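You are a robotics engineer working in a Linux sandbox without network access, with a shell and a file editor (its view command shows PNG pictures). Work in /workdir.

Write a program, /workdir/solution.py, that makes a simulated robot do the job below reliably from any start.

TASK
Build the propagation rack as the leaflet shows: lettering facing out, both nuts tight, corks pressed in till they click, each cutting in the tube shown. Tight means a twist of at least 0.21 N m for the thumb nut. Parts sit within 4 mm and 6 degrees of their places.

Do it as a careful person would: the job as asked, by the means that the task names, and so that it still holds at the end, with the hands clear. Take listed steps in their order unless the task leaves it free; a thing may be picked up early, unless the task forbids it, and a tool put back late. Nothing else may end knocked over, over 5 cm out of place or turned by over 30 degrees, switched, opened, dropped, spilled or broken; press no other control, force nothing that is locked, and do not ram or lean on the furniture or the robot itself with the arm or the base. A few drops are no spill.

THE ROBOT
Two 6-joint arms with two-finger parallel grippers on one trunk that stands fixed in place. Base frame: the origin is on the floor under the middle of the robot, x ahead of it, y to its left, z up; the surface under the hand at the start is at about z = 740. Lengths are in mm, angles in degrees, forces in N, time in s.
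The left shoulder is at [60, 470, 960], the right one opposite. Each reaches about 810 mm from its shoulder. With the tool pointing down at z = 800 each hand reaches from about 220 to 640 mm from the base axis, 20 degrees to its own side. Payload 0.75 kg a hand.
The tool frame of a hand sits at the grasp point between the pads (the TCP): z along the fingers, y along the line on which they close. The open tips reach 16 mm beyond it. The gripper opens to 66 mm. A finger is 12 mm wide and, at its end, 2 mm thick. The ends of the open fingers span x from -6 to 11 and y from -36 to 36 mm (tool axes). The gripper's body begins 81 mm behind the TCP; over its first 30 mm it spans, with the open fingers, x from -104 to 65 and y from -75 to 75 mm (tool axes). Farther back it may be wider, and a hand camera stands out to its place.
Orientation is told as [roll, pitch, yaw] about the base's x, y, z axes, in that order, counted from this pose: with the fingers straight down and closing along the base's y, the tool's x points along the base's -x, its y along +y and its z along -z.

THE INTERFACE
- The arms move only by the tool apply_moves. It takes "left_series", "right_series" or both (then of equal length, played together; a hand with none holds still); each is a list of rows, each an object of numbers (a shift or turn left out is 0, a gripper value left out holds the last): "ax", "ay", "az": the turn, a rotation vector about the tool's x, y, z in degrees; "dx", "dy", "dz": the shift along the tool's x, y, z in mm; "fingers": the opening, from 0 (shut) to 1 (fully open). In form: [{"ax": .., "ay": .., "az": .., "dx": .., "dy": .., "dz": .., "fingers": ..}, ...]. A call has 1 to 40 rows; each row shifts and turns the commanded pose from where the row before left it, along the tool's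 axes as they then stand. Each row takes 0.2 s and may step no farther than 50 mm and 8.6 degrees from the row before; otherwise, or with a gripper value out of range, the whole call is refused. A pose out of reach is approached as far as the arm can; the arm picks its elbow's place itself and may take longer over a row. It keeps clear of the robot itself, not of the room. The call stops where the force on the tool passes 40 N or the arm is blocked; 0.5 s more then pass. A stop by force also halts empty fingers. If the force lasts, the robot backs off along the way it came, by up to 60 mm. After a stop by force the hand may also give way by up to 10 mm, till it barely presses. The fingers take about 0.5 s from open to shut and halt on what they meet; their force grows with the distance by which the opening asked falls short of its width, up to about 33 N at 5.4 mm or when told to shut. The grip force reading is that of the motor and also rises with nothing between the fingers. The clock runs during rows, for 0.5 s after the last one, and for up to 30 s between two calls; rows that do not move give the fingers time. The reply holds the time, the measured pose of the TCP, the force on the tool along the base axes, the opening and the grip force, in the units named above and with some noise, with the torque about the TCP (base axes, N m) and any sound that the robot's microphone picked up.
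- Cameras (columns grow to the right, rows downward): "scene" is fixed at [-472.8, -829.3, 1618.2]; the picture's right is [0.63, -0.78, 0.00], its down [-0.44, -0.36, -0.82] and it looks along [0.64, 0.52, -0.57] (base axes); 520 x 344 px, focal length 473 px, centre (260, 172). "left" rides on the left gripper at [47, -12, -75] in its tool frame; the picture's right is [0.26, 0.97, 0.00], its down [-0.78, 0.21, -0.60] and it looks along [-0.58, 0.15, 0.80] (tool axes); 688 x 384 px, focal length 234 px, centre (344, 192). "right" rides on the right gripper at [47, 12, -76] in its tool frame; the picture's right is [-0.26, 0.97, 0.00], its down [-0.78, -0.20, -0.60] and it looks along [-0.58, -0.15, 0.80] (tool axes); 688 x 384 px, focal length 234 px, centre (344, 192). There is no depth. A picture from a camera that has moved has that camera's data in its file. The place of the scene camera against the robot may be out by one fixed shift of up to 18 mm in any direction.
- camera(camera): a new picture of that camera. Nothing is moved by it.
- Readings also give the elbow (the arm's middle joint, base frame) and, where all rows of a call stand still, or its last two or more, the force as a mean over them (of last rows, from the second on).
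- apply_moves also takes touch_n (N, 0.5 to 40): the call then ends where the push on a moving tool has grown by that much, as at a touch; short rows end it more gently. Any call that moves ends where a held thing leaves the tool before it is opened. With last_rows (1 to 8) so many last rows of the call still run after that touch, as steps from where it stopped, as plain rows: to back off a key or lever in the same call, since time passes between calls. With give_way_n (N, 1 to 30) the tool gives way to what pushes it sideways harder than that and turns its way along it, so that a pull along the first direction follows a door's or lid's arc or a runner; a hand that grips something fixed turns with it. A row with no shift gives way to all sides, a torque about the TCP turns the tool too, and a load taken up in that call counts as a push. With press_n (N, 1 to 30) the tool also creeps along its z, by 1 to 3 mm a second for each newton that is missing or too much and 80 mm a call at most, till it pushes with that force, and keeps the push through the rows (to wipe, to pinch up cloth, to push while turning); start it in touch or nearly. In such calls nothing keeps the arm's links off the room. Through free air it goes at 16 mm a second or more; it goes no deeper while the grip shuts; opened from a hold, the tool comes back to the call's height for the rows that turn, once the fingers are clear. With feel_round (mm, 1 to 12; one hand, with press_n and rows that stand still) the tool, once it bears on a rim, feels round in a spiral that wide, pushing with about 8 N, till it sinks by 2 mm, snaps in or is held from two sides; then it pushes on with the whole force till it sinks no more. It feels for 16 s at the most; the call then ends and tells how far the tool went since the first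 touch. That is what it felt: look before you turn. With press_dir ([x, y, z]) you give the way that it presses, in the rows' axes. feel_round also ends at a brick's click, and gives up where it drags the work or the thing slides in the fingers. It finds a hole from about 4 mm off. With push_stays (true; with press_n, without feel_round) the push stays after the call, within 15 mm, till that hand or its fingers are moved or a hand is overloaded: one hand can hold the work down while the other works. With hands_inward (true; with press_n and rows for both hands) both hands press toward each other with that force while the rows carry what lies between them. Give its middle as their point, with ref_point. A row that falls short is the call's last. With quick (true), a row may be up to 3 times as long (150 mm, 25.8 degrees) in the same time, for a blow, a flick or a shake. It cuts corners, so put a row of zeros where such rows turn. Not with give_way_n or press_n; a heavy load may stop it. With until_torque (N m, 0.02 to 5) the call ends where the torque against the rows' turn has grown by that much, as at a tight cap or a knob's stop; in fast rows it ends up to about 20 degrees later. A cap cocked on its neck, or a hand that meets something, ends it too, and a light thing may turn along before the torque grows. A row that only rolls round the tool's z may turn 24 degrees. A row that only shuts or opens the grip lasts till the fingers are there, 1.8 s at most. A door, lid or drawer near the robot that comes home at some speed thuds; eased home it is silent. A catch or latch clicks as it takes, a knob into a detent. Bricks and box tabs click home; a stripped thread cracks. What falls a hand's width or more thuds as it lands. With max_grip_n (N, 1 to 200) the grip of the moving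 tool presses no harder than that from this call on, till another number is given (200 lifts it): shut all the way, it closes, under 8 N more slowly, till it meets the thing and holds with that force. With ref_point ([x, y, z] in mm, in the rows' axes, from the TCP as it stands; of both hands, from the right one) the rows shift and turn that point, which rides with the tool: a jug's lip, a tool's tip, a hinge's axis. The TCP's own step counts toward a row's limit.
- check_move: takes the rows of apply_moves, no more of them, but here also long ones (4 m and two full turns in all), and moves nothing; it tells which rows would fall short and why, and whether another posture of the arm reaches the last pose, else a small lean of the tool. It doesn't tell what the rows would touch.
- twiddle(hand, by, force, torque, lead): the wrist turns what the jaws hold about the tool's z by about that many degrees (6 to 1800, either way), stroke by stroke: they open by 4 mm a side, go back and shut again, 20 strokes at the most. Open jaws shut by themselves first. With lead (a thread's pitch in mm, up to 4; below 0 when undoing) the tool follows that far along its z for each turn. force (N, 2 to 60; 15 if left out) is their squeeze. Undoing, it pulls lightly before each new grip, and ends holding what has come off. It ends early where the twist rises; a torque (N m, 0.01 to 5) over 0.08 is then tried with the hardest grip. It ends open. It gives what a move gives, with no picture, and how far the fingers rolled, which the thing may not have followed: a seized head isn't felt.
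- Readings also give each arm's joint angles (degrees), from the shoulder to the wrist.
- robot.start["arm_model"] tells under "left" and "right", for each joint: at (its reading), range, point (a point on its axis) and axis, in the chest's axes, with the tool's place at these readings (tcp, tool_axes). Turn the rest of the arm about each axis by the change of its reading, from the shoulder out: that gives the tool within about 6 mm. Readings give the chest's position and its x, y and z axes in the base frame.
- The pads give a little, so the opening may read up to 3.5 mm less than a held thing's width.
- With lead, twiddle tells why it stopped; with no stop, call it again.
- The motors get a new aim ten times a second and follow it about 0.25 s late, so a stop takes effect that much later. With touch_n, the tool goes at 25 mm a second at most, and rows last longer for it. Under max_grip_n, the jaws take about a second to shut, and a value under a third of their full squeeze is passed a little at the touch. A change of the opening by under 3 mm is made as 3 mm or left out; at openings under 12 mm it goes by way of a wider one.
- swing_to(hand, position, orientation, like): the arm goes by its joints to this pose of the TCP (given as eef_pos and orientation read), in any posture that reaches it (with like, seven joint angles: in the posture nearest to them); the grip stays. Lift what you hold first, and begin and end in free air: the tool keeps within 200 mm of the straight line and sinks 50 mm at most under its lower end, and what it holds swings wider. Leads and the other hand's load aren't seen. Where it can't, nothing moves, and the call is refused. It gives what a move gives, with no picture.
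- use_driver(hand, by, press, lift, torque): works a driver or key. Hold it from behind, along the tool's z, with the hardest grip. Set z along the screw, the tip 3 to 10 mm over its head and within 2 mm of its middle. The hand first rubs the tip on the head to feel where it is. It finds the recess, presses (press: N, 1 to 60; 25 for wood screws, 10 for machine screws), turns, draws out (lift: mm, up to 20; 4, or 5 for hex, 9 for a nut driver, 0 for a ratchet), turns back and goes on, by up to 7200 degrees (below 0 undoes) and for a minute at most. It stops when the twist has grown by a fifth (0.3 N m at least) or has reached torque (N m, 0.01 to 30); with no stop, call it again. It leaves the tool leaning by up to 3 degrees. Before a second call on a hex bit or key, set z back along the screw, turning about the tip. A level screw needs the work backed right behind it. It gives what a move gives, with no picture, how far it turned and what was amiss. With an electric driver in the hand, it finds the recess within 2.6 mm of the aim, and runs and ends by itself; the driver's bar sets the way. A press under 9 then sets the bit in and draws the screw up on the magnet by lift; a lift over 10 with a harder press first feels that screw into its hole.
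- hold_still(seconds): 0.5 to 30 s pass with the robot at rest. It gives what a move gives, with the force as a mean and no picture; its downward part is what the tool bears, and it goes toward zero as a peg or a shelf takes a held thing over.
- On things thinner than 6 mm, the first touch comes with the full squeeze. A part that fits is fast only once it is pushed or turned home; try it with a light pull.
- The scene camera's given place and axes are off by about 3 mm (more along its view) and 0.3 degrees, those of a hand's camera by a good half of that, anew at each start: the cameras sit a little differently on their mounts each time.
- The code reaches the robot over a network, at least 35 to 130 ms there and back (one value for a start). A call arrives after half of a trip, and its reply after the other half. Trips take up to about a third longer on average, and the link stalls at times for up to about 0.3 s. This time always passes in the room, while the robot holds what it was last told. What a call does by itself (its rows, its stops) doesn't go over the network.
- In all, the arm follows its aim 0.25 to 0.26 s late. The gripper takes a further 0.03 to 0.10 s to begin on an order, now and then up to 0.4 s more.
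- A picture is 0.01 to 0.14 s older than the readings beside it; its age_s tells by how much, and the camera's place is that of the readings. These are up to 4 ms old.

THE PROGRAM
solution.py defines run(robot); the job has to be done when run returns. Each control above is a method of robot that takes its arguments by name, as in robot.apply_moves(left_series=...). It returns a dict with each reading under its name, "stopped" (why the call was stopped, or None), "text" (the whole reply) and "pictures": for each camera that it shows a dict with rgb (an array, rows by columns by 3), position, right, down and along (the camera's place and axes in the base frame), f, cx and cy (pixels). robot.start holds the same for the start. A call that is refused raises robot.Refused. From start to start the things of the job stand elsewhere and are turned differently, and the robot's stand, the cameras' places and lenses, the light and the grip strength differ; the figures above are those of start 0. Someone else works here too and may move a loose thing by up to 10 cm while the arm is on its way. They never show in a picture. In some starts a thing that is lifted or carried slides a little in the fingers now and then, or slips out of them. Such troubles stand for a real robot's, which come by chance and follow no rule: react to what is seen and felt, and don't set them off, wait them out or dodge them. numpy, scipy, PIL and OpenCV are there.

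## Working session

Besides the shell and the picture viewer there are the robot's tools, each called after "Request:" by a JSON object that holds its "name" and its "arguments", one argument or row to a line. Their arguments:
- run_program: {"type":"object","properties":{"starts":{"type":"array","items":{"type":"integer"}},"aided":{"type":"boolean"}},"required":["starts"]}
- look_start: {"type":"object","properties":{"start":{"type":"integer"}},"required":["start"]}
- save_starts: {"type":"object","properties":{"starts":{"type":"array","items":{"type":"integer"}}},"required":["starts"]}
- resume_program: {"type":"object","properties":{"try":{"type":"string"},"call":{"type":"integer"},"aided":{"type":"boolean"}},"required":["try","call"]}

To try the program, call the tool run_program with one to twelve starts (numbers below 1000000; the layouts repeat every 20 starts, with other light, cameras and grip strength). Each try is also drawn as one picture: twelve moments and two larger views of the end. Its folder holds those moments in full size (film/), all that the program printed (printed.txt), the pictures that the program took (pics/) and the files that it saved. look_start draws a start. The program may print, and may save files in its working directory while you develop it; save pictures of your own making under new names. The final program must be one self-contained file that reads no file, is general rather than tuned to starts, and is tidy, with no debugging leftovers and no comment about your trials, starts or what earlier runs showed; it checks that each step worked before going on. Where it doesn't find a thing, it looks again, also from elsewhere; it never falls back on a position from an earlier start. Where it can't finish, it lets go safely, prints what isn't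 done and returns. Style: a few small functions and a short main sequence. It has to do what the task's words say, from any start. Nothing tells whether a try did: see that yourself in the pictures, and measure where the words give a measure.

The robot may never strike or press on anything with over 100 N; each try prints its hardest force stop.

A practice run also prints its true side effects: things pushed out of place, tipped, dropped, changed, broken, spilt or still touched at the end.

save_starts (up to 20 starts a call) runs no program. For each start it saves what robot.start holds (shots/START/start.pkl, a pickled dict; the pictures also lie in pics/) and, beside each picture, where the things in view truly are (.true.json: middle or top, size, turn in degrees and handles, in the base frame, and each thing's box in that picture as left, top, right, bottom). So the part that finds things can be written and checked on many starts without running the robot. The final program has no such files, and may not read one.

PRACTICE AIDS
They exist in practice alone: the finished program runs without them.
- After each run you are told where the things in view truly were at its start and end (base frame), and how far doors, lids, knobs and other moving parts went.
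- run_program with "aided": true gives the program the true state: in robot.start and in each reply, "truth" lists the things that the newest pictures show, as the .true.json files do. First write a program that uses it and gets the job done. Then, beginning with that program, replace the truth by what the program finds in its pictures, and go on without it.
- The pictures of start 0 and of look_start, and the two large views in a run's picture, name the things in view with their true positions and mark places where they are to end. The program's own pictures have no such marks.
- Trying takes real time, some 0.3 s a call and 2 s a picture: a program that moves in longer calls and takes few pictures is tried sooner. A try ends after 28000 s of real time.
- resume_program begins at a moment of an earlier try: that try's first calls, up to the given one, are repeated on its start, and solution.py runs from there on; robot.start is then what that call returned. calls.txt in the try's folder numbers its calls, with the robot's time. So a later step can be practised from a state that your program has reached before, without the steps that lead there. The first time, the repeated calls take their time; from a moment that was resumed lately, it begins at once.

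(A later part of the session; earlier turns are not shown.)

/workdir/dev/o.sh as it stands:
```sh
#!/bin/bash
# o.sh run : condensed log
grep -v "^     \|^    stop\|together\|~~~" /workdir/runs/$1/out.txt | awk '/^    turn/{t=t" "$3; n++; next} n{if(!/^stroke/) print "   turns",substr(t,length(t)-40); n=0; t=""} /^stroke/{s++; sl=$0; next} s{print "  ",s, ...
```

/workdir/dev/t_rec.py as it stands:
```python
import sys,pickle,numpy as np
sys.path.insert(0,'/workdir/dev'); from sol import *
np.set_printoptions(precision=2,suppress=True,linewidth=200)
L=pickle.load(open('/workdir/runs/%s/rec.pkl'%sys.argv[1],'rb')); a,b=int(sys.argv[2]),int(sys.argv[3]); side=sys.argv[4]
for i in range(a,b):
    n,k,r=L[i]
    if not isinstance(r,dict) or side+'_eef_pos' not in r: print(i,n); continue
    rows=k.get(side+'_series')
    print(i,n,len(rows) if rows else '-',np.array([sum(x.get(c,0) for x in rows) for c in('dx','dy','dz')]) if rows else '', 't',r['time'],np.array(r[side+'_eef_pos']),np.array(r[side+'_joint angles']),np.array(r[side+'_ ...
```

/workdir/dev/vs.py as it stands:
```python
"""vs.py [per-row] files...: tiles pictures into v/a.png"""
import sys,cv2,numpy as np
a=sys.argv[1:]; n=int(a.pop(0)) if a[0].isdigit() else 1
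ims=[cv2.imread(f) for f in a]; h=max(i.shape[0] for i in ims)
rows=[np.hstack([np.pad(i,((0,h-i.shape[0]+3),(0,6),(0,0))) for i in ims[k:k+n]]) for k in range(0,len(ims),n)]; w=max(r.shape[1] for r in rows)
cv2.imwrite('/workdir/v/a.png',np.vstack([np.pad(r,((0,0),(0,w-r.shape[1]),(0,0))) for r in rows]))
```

```bash
cd /workdir; dev/o.sh 044_start500 170 | sed -n 150,200p; sed -n '610,640p' runs/044_start500/calls.txt | cut -c1-250; python3 dev/t_rec.py 044_start500 615 632 right
```

```text
  shut [-1.45  0.69  0.39 -0.45 -0.66  0.17] 28.8
  slid? [-3.09  0.59  1.32 -0.08 -0.81  0.08] 0.53
    settled 22.44 [ 0.9   0.91 -0.72  0.02  0.01 -0.1 ]
  worked 0.18 2
TROUBLE thumb nut the right arm was stopped: row 12 (row 12: the arm would meet the other arm; short by 0.0 mm and 5.0 degrees) 
REFUSED swing_to it found no way there; nothing moved
  plan thumb nut 0.26 inf
  slid? [ 1.99 -0.87 -1.65 -0.11 -2.46  0.06] 0.57
TROUBLE thumb nut the base is not where it was 
fit base [390.93 -88.53 754.68] 0.26 0.28 669.51 [0.28]
fit base [ 391.1  -100.65  754.45] 0.39 0.65 691.43 [0.65 0.5  0.48 0.4  0.48 0.39]
  plan thumb nut 0.29 inf
  slid? [-0.4   0.98 -2.17 -0.02 -3.4   0.05] 0.61
    settled 19.67 [ 0.58  0.44 -0.44 -0.   -0.06 -0.15]
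TROUBLE thumb nut the thumb nut does not go in 
  plan thumb nut 0.29 inf
  slid? [ 1.37 -0.01  0.75 -0.01 -0.26  0.01] 0.64
    settled 23.41 [ 1.16  0.62 -0.85 -0.17 -0.27  0.31]
TROUBLE thumb nut the thumb nut does not go in 
  plan thumb nut 0.26 inf
  slid? [ 2.52 -0.69  1.99  0.31 -3.69 -0.26] 0.64
    settled 22.15 [ 0.39  0.47 -0.28 -0.22 -0.05 -0.06]
  worked 10.52 4
TROUBLE thumb nut the thumb nut does not go in 
  plan thumb nut 0.24 inf
  slid? [ 0.08  0.08  1.03  0.25 -0.34 -0.17] 0.62
    settled 24.06 [ 0.28 -1.11 -0.2   0.04 -0.33 -0.03]
  worked 10.9 4
TROUBLE thumb nut the thumb nut does not go in 
  plan thumb nut 0.24 inf
  slid? [ 1.26  0.55  0.49 -0.19  2.73  0.16] 0.59
    settled 25.86 [ 0.16  0.76 -0.1  -0.27 -0.3   0.14]
  worked 11.85 4
TROUBLE thumb nut the thumb nut does not go in 
  plan thumb nut 0.24 inf
  slid? [-0.   -0.48  0.14  0.06 -0.22 -0.07] 0.64
    settled 24.36 [ 1.22 -0.01 -0.77  0.23  0.22  0.06]
  worked 11.34 4
TROUBLE thumb nut the thumb nut does not go in 
  plan thumb nut 0.24 inf
  slid? [-0.84  1.12 -0.55 -0.05 -1.44  0.1 ] 0.59
    settled 22.76 [-0.28  0.77  0.18 -0.12 -0.02 -0.12]
  worked 11.64 4
TROUBLE thumb nut the thumb nut does not go in 
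  plan thumb nut 0.23 inf
  slid? [ 0.18 -0.07 -0.06  0.18 -0.   -0.11] 0.68
    settled 24.78 [ 0.92  0.04 -0.54 -0.13 -0.27  0.13]
  worked 11.31 4
TROUBLE thumb nut the thumb nut does not go in 
  plan thumb nut 0.23 inf
  slid? [ 0.32  0.01 -0.19  0.02 -0.27 -0.01] 0.56
610 1177.8 s apply_moves
611 1178.8 s hold_still
612 1178.9 s camera
613 1180.2 s swing_to
614 1181.8 s apply_moves
615 1183.1 s apply_moves
616 1184.5 s apply_moves
617 1185.9 s apply_moves
618 1187.2 s apply_moves
619 1188.6 s apply_moves
620 1190.0 s apply_moves
621 1191.3 s apply_moves
622 1192.7 s apply_moves
623 1195.7 s apply_moves
624 1197.3 s apply_moves
625 1198.2 s swing_to
626 1200.5 s apply_moves
627 1206.2 s apply_moves
628 1207.2 s hold_still
629 1207.3 s camera
630 1211.0 s apply_moves
631 1212.0 s hold_still
632 1212.1 s camera
633 1221.7 s apply_moves
634 1222.8 s hold_still
635 1222.8 s camera
636 1224.0 s swing_to
637 1224.8 s swing_to
638 1228.2 s apply_moves
639 1229.3 s hold_still
640 1229.4 s camera
615 apply_moves 4 [3.64 0.29 4.21] t 1183.1 [ 424.3 -223.   886.1] [ 51.8  23.7   0.  102.4 -48.4  63.7 113. ] [-1.1 -1.4  2.2] None
616 apply_moves 4 [3.75 0.3  3.82] t 1184.5 [ 424.6 -223.   881.5] [ 51.8  24.3   0.  102.4 -48.7  63.4 113.6] [1.  1.2 2.2] None
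617 apply_moves 4 [2.63 0.17 2.42] t 1185.9 [ 424.2 -222.   877.6] [ 51.8  24.7   0.  102.4 -48.4  62.9 113.9] [-0.7 -1.   2. ] None
618 apply_moves 4 [ 1.66 -0.11  2.03] t 1187.2 [ 424.4 -221.7  875.5] [ 51.8  25.    0.  102.5 -48.6  62.6 114.3] [2.8 0.6 2.3] None
619 apply_moves 4 [ 2.45 -0.22  2.87] t 1188.6 [ 424.1 -222.1  870.8] [ 51.8  25.4   0.  102.8 -48.9  62.1 114.9] [1.6 1.5 2.4] None
620 apply_moves 4 [3.16 0.18 3.47] t 1190.0 [ 424.2 -222.3  868.6] [ 51.9  25.7   0.  103.  -49.2  61.9 115.3] [0.  1.1 6.2] None
621 apply_moves 4 [1.5  0.09 1.61] t 1191.3 [ 424.6 -222.1  868.6] [ 51.9  25.7   0.  103.  -49.6  61.9 115.5] [-0.5  1.1  7.3] None
622 apply_moves 4 [ 0.4  -0.09  0.33] t 1192.7 [ 424.7 -222.1  868.5] [ 51.9  25.8   0.  103.  -49.7  61.9 115.6] [-2.  -0.4  9.1] None
623 apply_moves 16 [-0.71  1.85 15.33] t 1195.7 [ 427.3 -227.9  863.7] [ 43.3  46.8   0.   64.1 -22.9 103.1 149.2] [-8.7 -6.1 14.3] None
624 swing_to
625 apply_moves -  t 1197.3 [ 427.3 -228.   863.6] [ 43.2  46.8   0.   64.1 -22.7 103.1 149.3] [-5.9 -3.6 13.5] None
626 swing_to -  t 1198.2 [ 427.2 -228.   863.8] [ 43.2  46.8   0.   64.  -22.7 103.2 149.3] [ 0.7 -0.1 -1.5] None
627 apply_moves 9 [-23.15   2.34 -29.6 ] t 1200.5 [ 425.7 -222.2  888.1] [ 43.8  44.9   0.   62.4 -22.7 105.9 148.1] [  2.8   5.3 -10.2] None
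628 apply_moves 24 [ 4.26  5.02 12.47] t 1206.2 [ 423.9 -222.6  891.4] [ 51.9  23.2   0.  101.8 -47.6  64.5 111.7] [-6.3 -6.6  0.8] None
629 hold_still -  t 1207.2 [ 424.1 -222.5  891.5] [ 51.9  23.2   0.  101.8 -47.6  64.5 111.7] [-6.6 -5.3 -0.3] None
630 camera
631 apply_moves -  t 1211.0 [ 424.6 -221.8  891.6] [ 51.8  23.3   0.  101.6 -47.6  64.5 111.7] [-4.6 -4.8  0.7] None
```

```bash
cd /workdir; python3 dev/vs.py 1 runs/044_start500/snap/019_up_thumb_nut.png runs/044_start500/snap/020_closer_base.png runs/044_start500/snap/021_up_thumb_nut.png runs/044_start500/snap/022_stuck_thumb_nut.png; cat src/85_nuts.py
```

```text
# ---------------------------------------------------------------- tightening a nut

PITCH, ARC_STEP, LEAST_BEND = 1.0, 4, 42     # a straighter elbow cannot hold its height well enough
TIGHT = 0.27     # N m of twist on top of what a freely running nut takes


def arcs(world, arm, nut, tool):
    """The stretches of a clockwise way round the nut, begun at this tool pose, that the arm can follow."""
    axis = frame(nut.pose[:3, 3], Z)
    tools = axis @ spin(2, -np.arange(0, 720, ARC_STEP)) @ inv(axis) @ tool
    q = arm.solve(tools, -4) + 0 * arm.solve(shift(z=ABOVE) @ tools)
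    good = (q[:, 2] > LEAST_BEND) & (abs(np.diff(q[:, 5], prepend=q[0, 5])) < 30)
    if good.any():
        good[good] = gaps(arm.body(q[good], 44, load=False), world.but(nut)) > 2
    return [tools[stretch] for stretch in ndimage.find_objects(ndimage.label(good)[0])]


def best_arc(world, arms, nut):
    """The arm and its longest stroke for which the hand leans least."""
    head, found = frame(put(nut.pose, [0, 0, 11.5]), Z), []
    for lean in (0, 12, -12, 20, -20, 28, -28, 36, -36):
        tool = head @ spin(1, 180 - lean) @ shift(-1, 0, -11)
        found += [(arm, tools) for arm in arms for tools in arcs(world, arm, nut, tool)]
        best = max(found, key=lambda way: len(way[1]) - 3 * np.nanmean(strain(way[0].solve(way[1]))), default=None)
        if best and len(best[1]) * ARC_STEP > 110 - abs(lean):
            return best
    raise Trouble("there is no room to turn the nut")


def turn_along(way, tools, start, end):
    """Follows a part of the arc, bearing down so that the loose upright stays in its socket; gives the twist."""
    arm, down = way.arm, shift(z=-4 - tilt(tools[0] @ spin(0, 180)) / 4)
    stops = np.linspace(start, end, int(np.ceil((end - start) / 1.5)) + 1).round().astype(int)[1:]
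    path = [way.aim_for(down @ tools[i], down @ tools[max(i - 5, 0)]) for i in stops]
    reply = arm.move(arm.rows_along(path) + [{}])
    twist = np.dot(reply[arm.side + "_torque"], arm.read_pose[:3, 2]) / arm.tool()[2, 2]
    note("    turn", end, twist, arm.width, arm.tool()[:3, 3] - tools[end][:3, 3])
    return twist


def start_thread(world, way, nut):
    """Sets the nut on the tip of its stud and gives it a first turn; tells whether it sits there."""
    if not -2.5 < grope(way, 0.3, 4) < 2.5:
        return False
    for tools in arcs(world, nut.arm, nut, way.goal)[:1]:
        if np.allclose(tools[0], way.goal):
            turn_along(way, tools, 0, min(len(tools) - 1, 40))
    return True


def stroke(way, tools, twists, free):
    """Turns the nut along the arc, the more gently the more it resists; tells whether it is tight."""
    at = 0
    while at < len(tools) - 1 and way.arm.width > 27.3:
        rises = np.array(twists[-5:] or [0]) - np.median(twists[:12] or [0])
        if rises[-2:].mean() > TIGHT or rises.min() > TIGHT - 0.07:
            return True
        count = 20 if free else 1 if rises[-1] > 0.09 else 4
        start, at = at, min(at + count, len(tools) - 1)
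        twists.append(turn_along(way, tools, start, at))
    return False


def tighten(world, seat):
    nut, twists = seat.part, []
    arm = best_arc(world, world.arms, nut)[0]
    park(world, arm.other)
    arm.open_to(30 + SLACK)
    for _ in range(50):
        tools, expected = best_arc(world, [arm], nut)[1], nut.pose[:3, 3]
        go(world, arm, shift(z=ABOVE) @ tools[0])
        see_on_rack(world, seat, arm, [Shot(arm)], True)
        tools = shift(*nut.pose[:3, 3] - expected) @ tools
        height = put(inv(seat.hosts[0].pose), nut.pose[:3, 3])[2] - 72
        way = Approach(arm, tools[0], -Z, (0, 0, 11))
        way.through(12, 6, 2, 0)
        arm.shut(200)
        note("stroke", len(tools) * ARC_STEP, "lean", tilt(tools[0] @ spin(0, 180)), "height", height, arm.width)
        if not 26 < arm.width < 32:
            back_off(arm, 30)
            raise Lost(nut)
        tight = stroke(way, tools, twists, height > 3.2 * PITCH)
        arm.open_to(30 + SLACK)
        arm.glide(shift(z=ABOVE) @ arm.tool())
        nut.pose = shift(z=-PITCH * len(tools) * ARC_STEP / 360 * (height > 0)) @ nut.pose
        if tight:
            return
    raise Trouble("the nut does not get tight")
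```

View /workdir/runs/044_start500/film.png

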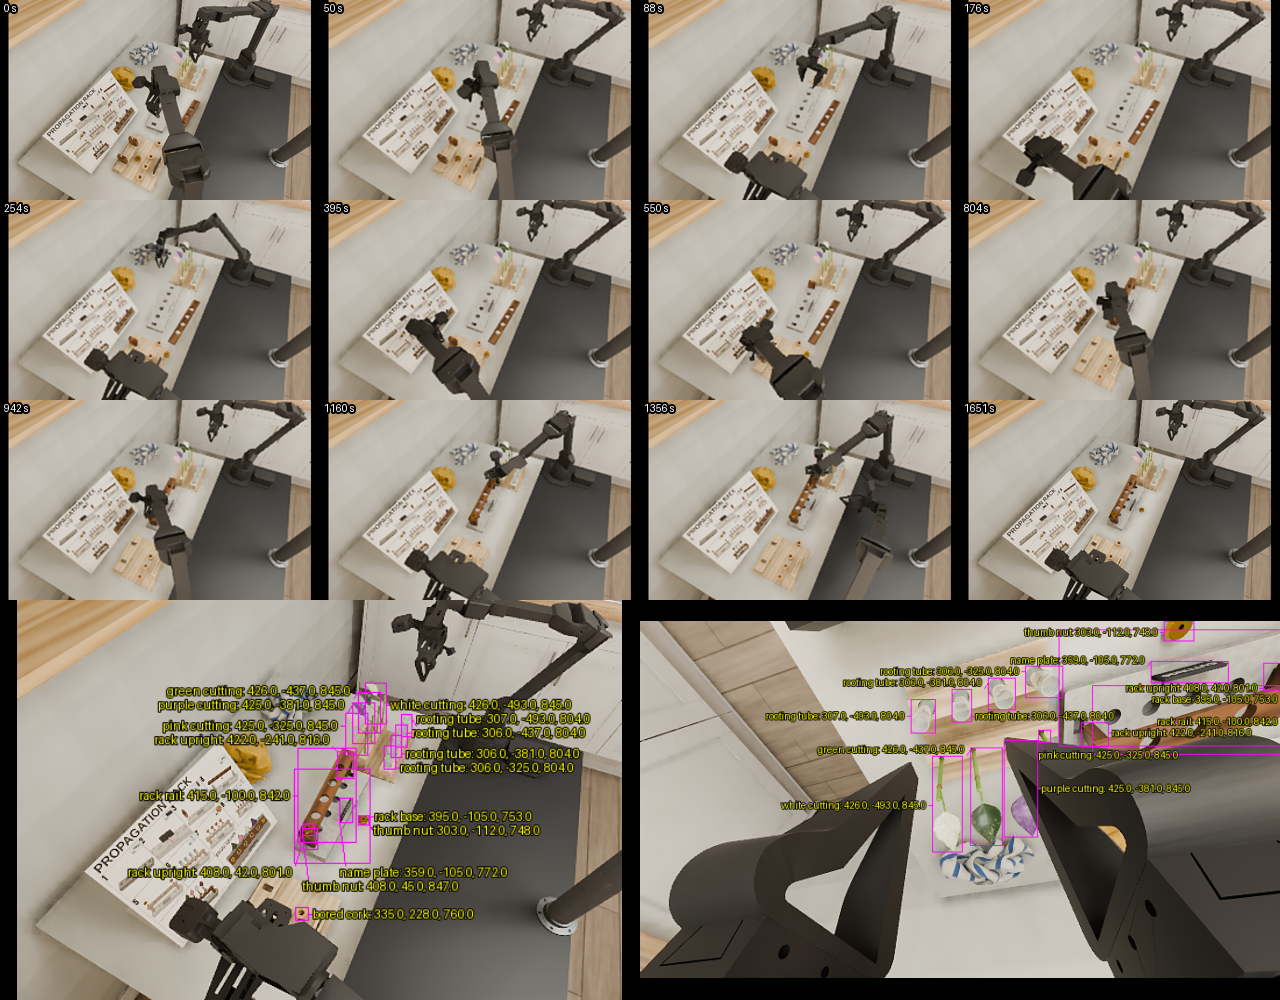

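```bash
cd /workdir; dev/o.sh 044_start502 170 | grep -n "STEP tube" ; dev/o.sh 044_start502 170 | sed -n '/STEP tube/,$p' | head -70; ls runs/044_start502/snap | tail -8; tail -50 runs/044_start502/calls.txt | cut -c1-80 | head -60
```

```text
221:STEP tube state 7 call 885 t 1541
STEP tube state 7 call 885 t 1541
  plan tube 7.33 6.04
take tube right lean 60.36 width 25.0
    settled 51.29 [ 0.15 -1.38  0.   -0.1  -0.36  0.01]
  shut [-0.13  0.42  1.61 -0.39 -0.11  0.02] 23.0
  slid? [-3.5   0.01  2.33 -0.06  0.31 -0.1 ] 0.51
take tube left lean 30.15 width 25.0
    settled 47.78 [-0.46 -1.04 -0.   -0.01 -0.16 -0.22]
  shut [ 0.3   0.45  1.04 -0.31  0.18  0.01] 23.8
  plan tube 0.3 inf
TROUBLE tube the left arm finds no clear way 
  plan tube 0.3 inf
TROUBLE tube the left arm finds no clear way 
  plan tube 0.3 inf
TROUBLE tube the left arm finds no clear way 
  plan tube 0.3 inf
TROUBLE tube the left arm finds no clear way 
  plan tube 0.3 inf
TROUBLE tube the left arm finds no clear way 
  plan tube 0.3 inf
TROUBLE tube the left arm finds no clear way 
  plan tube 0.3 inf
TROUBLE tube the left arm finds no clear way 
  plan tube 0.3 inf
TROUBLE tube the left arm finds no clear way 
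  plan tube 0.3 inf
TROUBLE tube the left arm finds no clear way 
  plan tube 0.3 inf
TROUBLE tube the left arm finds no clear way 
  plan tube 0.3 inf
TROUBLE tube the left arm finds no clear way 
  plan tube 0.3 inf
TROUBLE tube the left arm finds no clear way 
Traceback (most recent call last):
  File "solution.py", line 2119, in run
    build(world, seat)
  File "solution.py", line 2098, in build
    raise trouble
  File "solution.py", line 2089, in build
    install(world, seat)
  File "solution.py", line 1874, in install
    goal = line_up(world, seat)
  File "solution.py", line 1818, in line_up
    go(world, arm, way[0])
    ~~^^^^^^^^^^^^^^^^^^^^
  File "solution.py", line 957, in go
    raise Trouble("the %s arm finds no clear way" % arm.side)
<run_path>.Trouble: the left arm finds no clear way

  slid? [-0.49  0.    1.46  0.02 -0.55  0.01] 0.41
    settled 30.35 [ 0.48 -0.51  0.28 -0.07 -0.26 -0.17]
  down [-2.65  1.89  4.11  0.2   0.47 -0.39]
cpu 98.2 calls 960
014_take_thumb_nut.png
015_up_thumb_nut.png
016_seated_thumb_nut.png
017_take_thumb_nut.png
018_up_thumb_nut.png
019_seated_thumb_nut.png
020_take_tube.png
021_take_tube.png
911 1609.0 s apply_moves
912 1616.9 s apply_moves
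913 1618.0 s hold_still
914 1618.1 s camera
915 1619.1 s swing_to
916 1621.1 s apply_moves
917 1622.7 s apply_moves
918 1624.3 s apply_moves
919 1625.7 s apply_moves
920 1627.1 s apply_moves
921 1629.1 s apply_moves
922 1630.3 s apply_moves
923 1632.9 s apply_moves
924 1637.8 s apply_moves
925 1641.4 s swing_to
926 1642.2 s swing_to
927 1645.8 s swing_to
928 1646.6 s swing_to
929 1650.1 s swing_to
930 1650.9 s swing_to
931 1654.5 s swing_to
932 1655.3 s swing_to
933 1659.0 s swing_to
934 1659.8 s swing_to
935 1663.3 s swing_to
936 1664.3 s swing_to
937 1667.9 s swing_to
938 1668.7 s swing_to
939 1672.0 s swing_to
940 1672.8 s swing_to
941 1676.3 s swing_to
942 1677.1 s swing_to
943 1680.4 s swing_to
944 1681.2 s swing_to
945 1684.5 s swing_to
946 1685.4 s swing_to
947 1688.7 s swing_to
948 1689.5 s swing_to
949 1699.7 s apply_moves
950 1707.5 s apply_moves
951 1708.6 s hold_still
952 1708.7 s camera
953 1709.6 s swing_to
954 1711.4 s apply_moves
955 1713.0 s apply_moves
956 1714.6 s apply_moves
957 1716.0 s apply_moves
958 1717.0 s apply_moves
959 1719.6 s apply_moves
960 1725.4 s apply_moves
```

View /workdir/runs/044_start502/film.png

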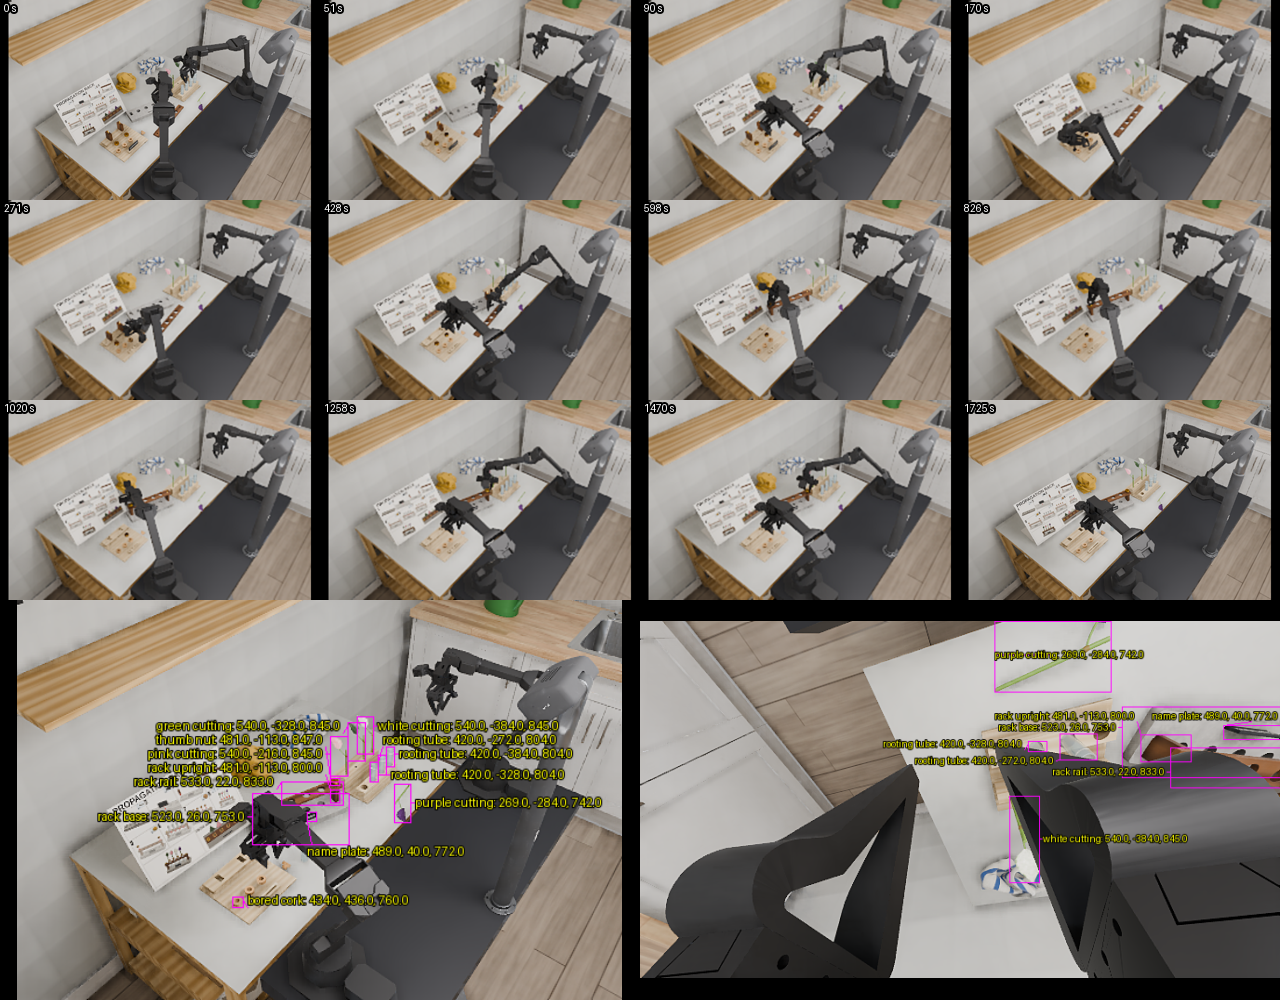

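```bash
cd /workdir; cat dev/t_aside.py; cat dev/t_meet.py | head -40; ls runs/044_start502 | head -30; python3 dev/t_rec.py 044_start502 920 926 left; cat dev/build.py
```

```text
from t_plan import *
import t_plan; t_plan.LOG=[]
W=setup(4); res={}
def fake(world,thing,pose):
    ok=np.isfinite(thing.arm.solve(np.array([shift(z=30)@pose@inv(thing.grip),pose@inv(thing.grip)]))).all()
    res.setdefault(thing.name,[]).append('%s%.0f'%('' if ok else 'X',tilt(pose)))
sol.put_down=fake
for shape,g in GRIPS.items():
    t=W.of(shape)[0]; rest=t.rest
    for k in RANDOM.choice(len(g.poses),8):
        a=W.arms[k%2]; old=a.q
        for _ in range(300):
            q=a.solve(shift(380,0,950)@spin(2,RANDOM.uniform(0,360))@(np.eye(4) if shape is TUBE else spin(0,RANDOM.uniform(0,180)))@g.poses[k])
            if np.isfinite(q).all(): break
        else: continue
        a.q=q; t.arm,t.grip,t.width,a.held=a,inv(g.poses[k]),g.widths[k],t
        sol.lay_aside(W,t); t.arm=a.held=None; a.q=old; t.rest=rest
for k,v in res.items(): print(k,*v)
import sys,pickle,glob,numpy as np
sys.path.insert(0,'/workdir/dev'); from sol import *
np.set_printoptions(precision=1,suppress=True,linewidth=200)
class R: pass
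def world_at(run,i):
    L=pickle.load(open('/workdir/runs/%s/rec.pkl'%run,'rb')); r=R(); r.start=pickle.load(open('/workdir/shots/0/start.pkl','rb'))
    r.start.update({k:v for k,v in L[0][2].items() if k!='pictures'})
    W=World(r)
    for a in W.arms: a.read(L[i][2])
    return W
def name(i):
    n=[len(UPPER_BALLS),len(FORE_BALLS),2*len(FINGER_BALLS)]
    if i<n[0]: return 'upper%d'%i
    i-=n[0]
    if i<n[1]: return 'fore%d'%i
    i-=n[1]
    return 'finger' if i<n[2] else 'hand%s'%HAND_BALLS[i-n[2]]
if __name__=='__main__':
  for run,i in (('041_start400',1246),('041_start400',1247),('041_start400',1280),('041_start404',1309),('041_start408',1094),('041_start408',1096),('041_start408',1103),('041_start408',1124)):
    W=world_at(run,i); a,b=[x.body(x.q) for x in W.arms]
    g=cdist(a[:,:3],b[:,:3])-a[:,3:]-b[:,3]; i0,j0=np.unravel_index(g.argmin(),g.shape)
    print(run,i,round(g.min(),1),name(i0),name(j0), put(inv(W.arms[0].tool()),W.arms[1].tool()[:3,3]),put(inv(W.arms[1].tool()),W.arms[0].tool()[:3,3]))
calls.txt
film
film.png
out.txt
pics
printed.txt
rec.pkl
snap
solution.py
state_1.pkl
state_2.pkl
state_3.pkl
state_4.pkl
state_5.pkl
state_6.pkl
state_7.pkl
920 apply_moves 4 [0.64 0.08 3.91] t 1627.1 [ 429.    24.2 1008.8] [ 43.7  28.    0.   65.6  22.3  62.5 134. ] [-5.2  4.   0.2] None
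921 apply_moves 3 [0 0 0] t 1629.1 [ 428.8   24.1 1008.3] [ 43.7  28.1   0.   65.5  22.4  62.5 134. ] [-8.1  7.5 -0.2] None
922 apply_moves -  t 1630.3 [ 428.7   24.  1007.8] [ 43.7  28.2   0.   65.5  22.4  62.6 134. ] [-7.8  6.9 -0.3] None
923 apply_moves -  t 1632.9 [ 428.7   23.7 1007.9] [ 43.7  28.2   0.   65.4  22.4  62.6 134. ] [-7.   6.6  0.4] None
924 apply_moves -  t 1637.8 [ 428.8   23.3 1007.8] [ 43.8  28.3   0.   65.3  22.4  62.6 134. ] [-5.   5.3 -0.3] None
925 swing_to -  t 1641.4 [ 428.9   22.4 1008.2] [ 43.8  28.3   0.   65.3  22.5  62.4 134. ] [ 7.2 -6.6  3. ] None
"""build.py [dev-script...|-]: joins src/*.py into solution.py. With arguments: recorder + scripts appended. Without: note()/snap() lines stripped."""
import glob,sys,os,re
os.chdir('/workdir')
text=''.join(open(f).read().rstrip()+'\n\n\n' for f in sorted(glob.glob('src/*.py'))).rstrip()+'\n'
open('dev/sol.py','w').write(text+'\ndef note(*a): pass\ndef snap(*a): pass\n')
if len(sys.argv)>1:
    text+='\n\n'+open('dev/rec.py').read()
    for f in sys.argv[1:]:
        if f!='-': text+='\n'+open(f).read()
    text+='\nrun=recorded(run)\n'
else:
    text=re.sub(r'(?m)^\s*(note|snap)\(.*\n','',text)
open('solution.py','w').write(text)
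print(text.count('\n'),'lines')
```

```bash
cd /workdir; for s in 519 516 531 508; do echo == $s; dev/o.sh 044_start$s 150 | grep -B9 -A4 TROUBLE | head -70; done
```

```text
== 519
  slid? [ 0.03 -0.29 -0.23  0.21  0.46 -0.04] 0.81
    settled 34.27 [-0.36  0.61  0.08  0.08  0.24 -0.03]
  worked 0.11 2
  on rack name plate [-0.3   0.46 -0.33 -0.08 -0.13  0.17]
STEP upright state 2 call 121 t 207
  plan upright inf 3.13
take upright left lean 0.59 width 44.0
    settled 49.48 [-0.84 -0.69  0.    0.01  0.15  0.06]
  shut [ 0.66 -0.06  1.53  0.12  0.44  0.06] 42.9
TROUBLE upright the left arm was stopped: stopped in row 11 (left hand): the held thing left the tool; the commanded pose is now the measured one 
fit upright [490.97 106.91 790.57] 0.31 0.62 300.03 [0.61]
  plan upright inf 2.99
take upright left lean 0.66 width 16.0
    settled 46.6 [ 0.03  0.25 -0.   -0.04  0.33  0.17]
  shut [ 0.16 -0.19  1.17  0.03 -0.08 -0.04] 14.8
  slid? [-0.11  0.03  0.3   0.05  0.11  0.02] 0.75
    settled 23.33 [ 0.81  0.22 -0.02 -0.07  0.12  0.22]
  down [ 0.64  0.38 -0.74  0.09 -0.12 -0.13]
  plan upright 1.37 inf
take upright right lean 15.55 width 44.0
    settled 50.39 [-0.11 -0.2   0.   -0.21 -0.28  0.2 ]
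  shut [ 0.95 -0.06  0.26  0.27  0.35  0.15] 42.9
TROUBLE upright the right arm finds no clear way 
  plan upright inf 1.75
  slid? [-0.07  0.02  0.09 -0.07  0.04 -0.19] 0.73
    settled 31.37 [ 0.9  -0.89  0.27  0.11  0.06 -0.08]
  down [ 0.83 -0.13 -0.45 -0.06 -0.24 -0.05]
  plan upright 1.21 inf
take upright right lean 15.47 width 44.0
    settled 50.41 [ 0.74 -0.8  -0.   -0.01 -0.23 -0.05]
  shut [ 0.67 -0.53  0.96  0.    0.22 -0.12] 42.9
TROUBLE upright the right arm finds no clear way 
  plan upright inf 1.74
  slid? [ 0.04 -0.03 -0.06  0.11 -0.03  0.05] 0.78
    settled 27.93 [ 1.17  0.18  0.32  0.38 -0.15 -0.04]
  down [ 0.77  0.66 -0.64 -0.   -0.53  0.23]
  plan upright 1.19 inf
take upright right lean 14.66 width 44.0
    settled 49.02 [ 0.    0.37  0.   -0.06  0.02  0.26]
  shut [1.4  0.08 2.07 0.06 0.4  0.  ] 42.9
TROUBLE upright the right arm finds no clear way 
  plan upright inf 1.79
  slid? [-0.3   0.    0.56 -0.1   0.09  0.05] 0.74
    settled 24.85 [-0.43 -0.   -0.1  -0.04  0.11  0.07]
  down [-0.79 -0.33 -0.45 -0.04  0.3  -0.05]
  plan upright 1.22 inf
take upright right lean 14.41 width 44.0
    settled 52.39 [-1.05 -0.24  0.   -0.03  0.01  0.22]
  shut [ 0.5   0.89  0.22 -0.24  0.31 -0.24] 42.9
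TROUBLE upright the right arm finds no clear way 
  plan upright inf 1.8
  slid? [-0.01 -0.04  0.02  0.12 -0.    0.06] 0.74
    settled 29.85 [-0.67  0.37 -0.17  0.25  0.16  0.22]
  down [ 0.52  0.66 -0.66  0.26 -0.05 -0.02]
== 516
  slid? [ 0.38  0.1  -0.05 -0.36  0.24  0.18] 0.64
    settled 41.1 [ 2.21  0.42  0.02 -0.17  0.09 -0.11]
  worked 0.06 2
  on rack rail [ 0.22  0.21 -0.14  0.33  0.11  0.03]
STEP thumb nut state 5 call 288 t 501
  plan thumb nut 3.0 inf
take thumb nut left lean 20.25 width 30.0
    settled 48.76 [ 0.09  0.33 -0.    0.08 -0.05 -0.29]
  shut [-0.4   0.88  0.79 -0.28 -0.08  0.  ] 29.0
TROUBLE thumb nut the left arm was stopped: stopped in row 12 (left hand): the held thing left the tool; the commanded pose is now the measured one 
fit thumb nut [427.27 227.59 750.13] 0.3 0.4 181.24 [0.38]
fit thumb nut [425.43 223.29 756.22] 0.11 0.7 183.04 [0.69 0.51 0.69 0.27 0.34 0.42 0.35 0.34 0.3  0.21 0.18 0.32 0.22 0.17 0.25 0.23 0.27 0.33 0.29 0
  plan thumb nut 3.06 inf
take thumb nut left lean 20.01 width 30.0
--
  on rack cork [ 0.61  0.79  0.2  -0.17  0.07 -0.24]
  on rack cork [ 0.77  0.93  0.66 -0.18  0.22 -0.24]
    settled 26.54 [ 0.99 -0.94 -0.    0.14 -0.06  0.16]
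   push 18.0 [-3.9 -2.3 16.2] -3.18
STEP cork state 12 call 1289 t 2237
  plan cork 5.23 inf
take cork left lean 44.76 width 30.0
    settled 51.56 [-0.64 -1.17  0.    0.05  0.25 -0.27]
  shut [-0.3   0.46  0.25  0.1  -0.41 -0.31] 28.8
TROUBLE cork the left arm cannot reach there 
  plan cork inf 3.21
  slid? [ 0.3  -0.09 -0.55  0.    0.23  0.  ] 0.48
    settled 27.24 [ 0.05 -0.3  -0.05 -0.05  0.25  0.05]
  down [-0.1   0.24  0.61  0.22  0.1  -0.28]
--
  plan purple cutting 1.11 inf
take purple cutting right lean 13.32 width 6.4
    settled 48.84 [ 0.81  1.1   0.    0.13  0.1  -0.17]
  shut [-0.23 -0.3   0.72 -0.16 -0.24 -0.27] 5.8
  slid? [-1.2  -0.65 -2.13 -0.32  0.07  0.04] 0.69
    settled 136.71 [ 1.13 -0.3  -0.31  0.08  0.09  0.06]
  worked 103.83 0
  slid? [-0.32 -0.05  0.16 -0.03  0.45  0.01] 0.75
  entered [ 19.57 -16.06 107.64  -5.81  -6.14  -0.56] 0.35
TROUBLE purple cutting the purple cutting does not go in 
  plan purple cutting 0.16 inf
  slid? [-0.89 -0.44 -0.73 -0.03  0.16  0.01] 0.75
    settled 138.08 [-0.29  0.18  0.13 -0.    0.18  0.13]
  worked 103.46 0
== 531
    settled 134.33 [-0.39  0.73  0.38 -0.18  0.36  0.04]
  worked 103.35 0
  slid? [-0.86 -0.21  1.55 -0.04  1.22  0.1 ] 0.66
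  entered [  0.47   1.58 102.49   0.07  -0.01   0.1 ] 0.31
  worked 0.83 2
  on rack white cutting [-15.68  -6.4    1.17  -4.37   8.31  -2.4 ]
STEP pink cutting state 17 call 1582 t 2795
  plan pink cutting 2.83 inf
take pink cutting right lean 32.05 width 6.4
TROUBLE pink cutting the right arm cannot reach there 
  plan pink cutting 4.47 inf
take pink cutting right lean 30.85 width 6.4
    settled 50.62 [-0.19  1.64  0.   -0.02  0.24 -0.26]
  shut [ 0.98  0.66  0.52  0.41 -0.19 -0.11] 5.4
  slid? [-1.55 -0.04  1.05  0.04  0.31  0.02] 0.77
TROUBLE pink cutting the right arm cannot reach there 
  two relays
  plan pink cutting inf 5.24
  slid? [-0.1  -0.23  0.19  0.09 -0.1   0.03] 0.78
take pink cutting left lean 34.74 width 6.4
--
  plan green cutting inf 3.2
  slid? [-0.62  0.1   0.91 -0.1  -0.68  0.01] 0.83
take green cutting right lean 50.91 width 6.4
    settled 48.24 [-1.72  0.42  0.   -0.03  0.03 -0.09]
  shut [ 0.49  1.55  0.94  0.05  0.48 -0.36] 5.6
  plan green cutting 0.2 inf
  slid? [ 0.64  1.22  0.56 -0.13 -0.11 -0.13] 0.7
    settled 135.4 [ 1.63 -1.   -0.89  0.16  0.18 -0.03]
  worked 116.87 14
TROUBLE green cutting the green cutting does not go in 
  plan green cutting 0.2 inf
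  slid? [ 0.96  0.22 -0.02  0.11  0.04 -0.21] 0.71
    settled 135.83 [ 1.06  0.51 -0.5  -0.37  0.04 -0.02]
  worked 103.46 0
== 508
take tube right lean 14.98 width 25.0
    settled 51.09 [-0.07 -0.15  0.    0.12  0.3   0.12]
  shut [-0.6  -0.02  0.49  0.14 -0.08  0.09] 23.1
  slid? [-0.08 -0.78  5.99  0.1   2.48 -0.02] 0.49
    settled 101.9 [-0.42  0.07  0.11 -0.08  0.12  0.01]
  worked 75.88 0
  slid? [-0.2   0.12 -0.44  0.   -0.03 -0.  ] 0.53
  entered [-0.89  0.02 74.16  0.03 -0.11  0.13] 0.27
  worked 13.27 14
TROUBLE tube the tube does not go in 
  plan tube 0.21 inf
  slid? [ 1.56 -0.57  3.25  0.07  0.07 -0.01] 0.51
    settled 105.21 [ 0.1  -0.49 -0.04 -0.    0.27  0.04]
  worked 75.0 0
  slid? [-2.42  0.5   0.29 -0.01  0.17 -0.01] 0.56
  entered [-1.03 -1.08 70.14 -0.41  0.63  0.2 ] 0.32
  worked 10.62 14
TROUBLE tube the tube does not go in 
  plan tube 0.18 inf
  slid? [ 4.45 -0.06  1.62  0.01 -1.68  0.  ] 0.55
    settled 98.71 [ 0.79  1.09 -0.16  0.09  0.28 -0.3 ]
  worked 74.08 0
```

```bash
cd /workdir; cat dev/rec.py | sed -n 1,200p; sed -n 1,40p dev/t_plan.py
```

```text
import pickle,time as _time,traceback,os,sys
np.set_printoptions(precision=2,suppress=True,linewidth=190)
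cv2.setNumThreads(1)
def say(*a):
    with open('out.txt','a') as f: print(*a,file=f)
class Recorder:
    def __init__(s,robot):
        s._r=robot; s.start=robot.start; s.Refused=robot.Refused; s.log=[('start',{},s.slim(robot.start))]; s.calls=0
    def slim(s,r):
        return {k:({c:{a:b for a,b in p.items() if a!='rgb'} for c,p in v.items()} if k=='pictures' else v) for k,v in r.items()}
    def __getattr__(s,name):
        f=getattr(s._r,name)
        def call(**k):
            s.calls+=1
            try: r=f(**k)
            except s.Refused as e:
                s.log.append((name,k,str(e))); say('REFUSED',name,str(e)[:300]); raise
            s.log.append((name,k,s.slim(r))); return r
        return call
def recorded(run):
    def outer(robot):
        global REC
        REC=Recorder(robot); t=_time.process_time()
        try: run(REC)
        except BaseException:
            say(traceback.format_exc()); print(traceback.format_exc()[-600:])
        finally:
            say('cpu',round(_time.process_time()-t,1),'calls',REC.calls); pickle.dump(REC.log,open('rec.pkl','wb'))
    return outer
def overlay(shot,things,at,mm,px=330):
    r=min(mm*shot.f/norm(at-shot.eye)*1.2,340); s=px/2/r; x,y=shot.pixels(at)
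    M=np.array([[s,0,px/2-s*x],[0,s,px/2-s*y]]); im=cv2.warpAffine(shot.rgb[:,:,::-1].copy(),M,(px,px),flags=cv2.INTER_CUBIC)
    im=(255*(im/max(np.percentile(im,99),1)).clip(0,1)**.65).astype('u1')
    for t in things:
        p=t.pose_in(shot); c=edge_clues(t.shape,p,p,shot,in_sight([o for o in things if o is not t],shot,t.shape),3)
        if c:
            for u,a in zip(c[4],c[5]):
                u=M@np.r_[u,1]; a=a[::-1]*[1,-1]*2
                if abs(u).max()<999: cv2.line(im,tuple(((u-a)*16).astype(int)),tuple(((u+a)*16).astype(int)),(255,255,0) if t.arm else (255,0,255),1,cv2.LINE_AA,4)
    return im[::-1,::-1]
SNAPS=[0]
def snap(tag,shots,things,at,mm=40):
    SNAPS[0]+=1; os.makedirs('snap',exist_ok=True)
    cv2.imwrite('snap/%03d_%s.png'%(SNAPS[0],tag.replace(' ','_')),np.hstack([overlay(s,things,at,mm) for s in shots]))
import re
def txt(r): return '| '+' '.join(l for l in r['text'].split('\n') if not re.match(r'(left|right|chest|time)',l))[:330]+' t%.0f'%r['time']+''.join(' F%s'%np.array(r[k]) for k in r if 'mean force' in k)
def note(*a): say(*[np.round(x,2) if isinstance(x,(float,np.floating)) else txt(x) if isinstance(x,dict) else x for x in a])
SHAPES={k:v for k,v in globals().items() if isinstance(v,Shape)}
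def keep(W,todo):
    name={v:k for k,v in SHAPES.items()}; I=W.things.index; tag=19-len(todo); t=[r['time'] for n,k,r in REC.log if isinstance(r,dict) and 'time' in r][-1]
    pickle.dump(dict(things=[(t.name,name[t.shape],t.rest,t.arm and t.arm.side,t.grip,t.width,t.margin,t.colours) for t in W.things],rack=[I(t) for t in W.rack],
        seats=[(I(s.part),I(s.base),[I(h) for h in s.hosts],s.offset,s.entries) for s in todo],
        arms=[(a.errors,a.cast,a.mount,a.aim,True,a.shoulder) for a in W.arms]),open('state_%s.pkl'%tag,'wb'))
    return 'state %d call %d t %.0f'%(tag,REC.calls+CALL0[0],t)
CALL0=[0]
def restore(robot,blob):
    import base64
    S=pickle.loads(base64.b64decode(blob)); robot.start=dict(robot.start); robot.start.setdefault('pictures',{})
    for s in('left','right'): robot.start['pictures'].setdefault(s,dict(position=[0,0,0],along=[0,0,1],right=[1,0,0]))
    robot.start.setdefault('arm_model',{s:{'point':[0,[0,0,0]]} for s in('left','right')})
    W=World(robot); W.things=T=[]
    for a,v in zip(W.arms,S['arms']): a.errors,a.cast,a.mount,a.aim,a.sure_of_aim,a.shoulder=v; a.read(robot.start)
    for n,sh,rest,side,grip,width,margin,colours in S['things']:
        t=W.add(n,SHAPES[sh],rest); t.grip,t.width,t.margin,t.colours=grip,width,margin,colours
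        if side: t.arm=W.arms[side=='right']; t.arm.held=t
    W.rack=[T[i] for i in S['rack']]
    return W,[Seat(T[p],T[b],[T[h] for h in hs],o,e) for p,b,hs,o,e in S['seats']]
from t_find import *
sol.note=lambda *a:LOG.append(a)
def setup(s):
    arms,shots,truth=calibrated(s); W=world_of(arms); W.add('leaflet',LEAFLET)
    for t,(n,p) in zip(W.things,pickle.load(open(survey(s)+'/found.pkl','rb'))): t.pose=p
    for a,sg in zip(arms,(1,-1)): a.errors*=0; a.q=a.solve(pointing((280,sg*430,1070))); a.width=66
    W.rack=W.of(BASE); return W
if __name__=='__main__':
  for s in map(int,sys.argv[1:]):
    W=setup(s); out=[]; t0=time.process_time()
    todo=steps_of_leaflet(W)
    while todo:
        seat=next_seat(W,todo); todo.index(seat) and out.append('(skip)'); todo.remove(seat)
        LOG=[]; p=seat.part; goal=seat.goal(); p.pose=shift(z=max(0,TABLE-put(p.pose,p.shape.skin[:100])[:,2].min()))@p.pose
        try:
            first,stop,second=plan(W,p,goal,seat.entries[0]+ABOVE); _,_,c,o=LOG[-1][:4]
            if second is not None: (o>4.5 or p.shape not in(NUT,UPRIGHT) or tilt(p.pose)>20) and out.append('%s:%s%s%s%.0f'%(p.name[:5]+'2'*(len(LOG)>1),first.arm.side[0],'_' if put(stop,p.shape.skin)[:,2].min()<745 else '^',second.arm.side[0],o))
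            elif c>6: out.append('%s:%s%.0f'%(p.name[:5],first.arm.side[0],c))
        except Trouble as e: out.append(p.name.upper()+'!')
        p.pose=goal; W.rack.append(p)
        if p.shape is NUT:
            try: a,t=best_arc(W,W.arms,p); lean=tilt(t[0]@spin(0,180)); (lean>1 or len(t)<60) and out.append('arc:%s%d/%.0f'%(a.side[0],len(t)*4,lean))
            except Trouble: out.append('ARC!')
    print(s,round(time.process_time()-t0),*out,flush=True)
```

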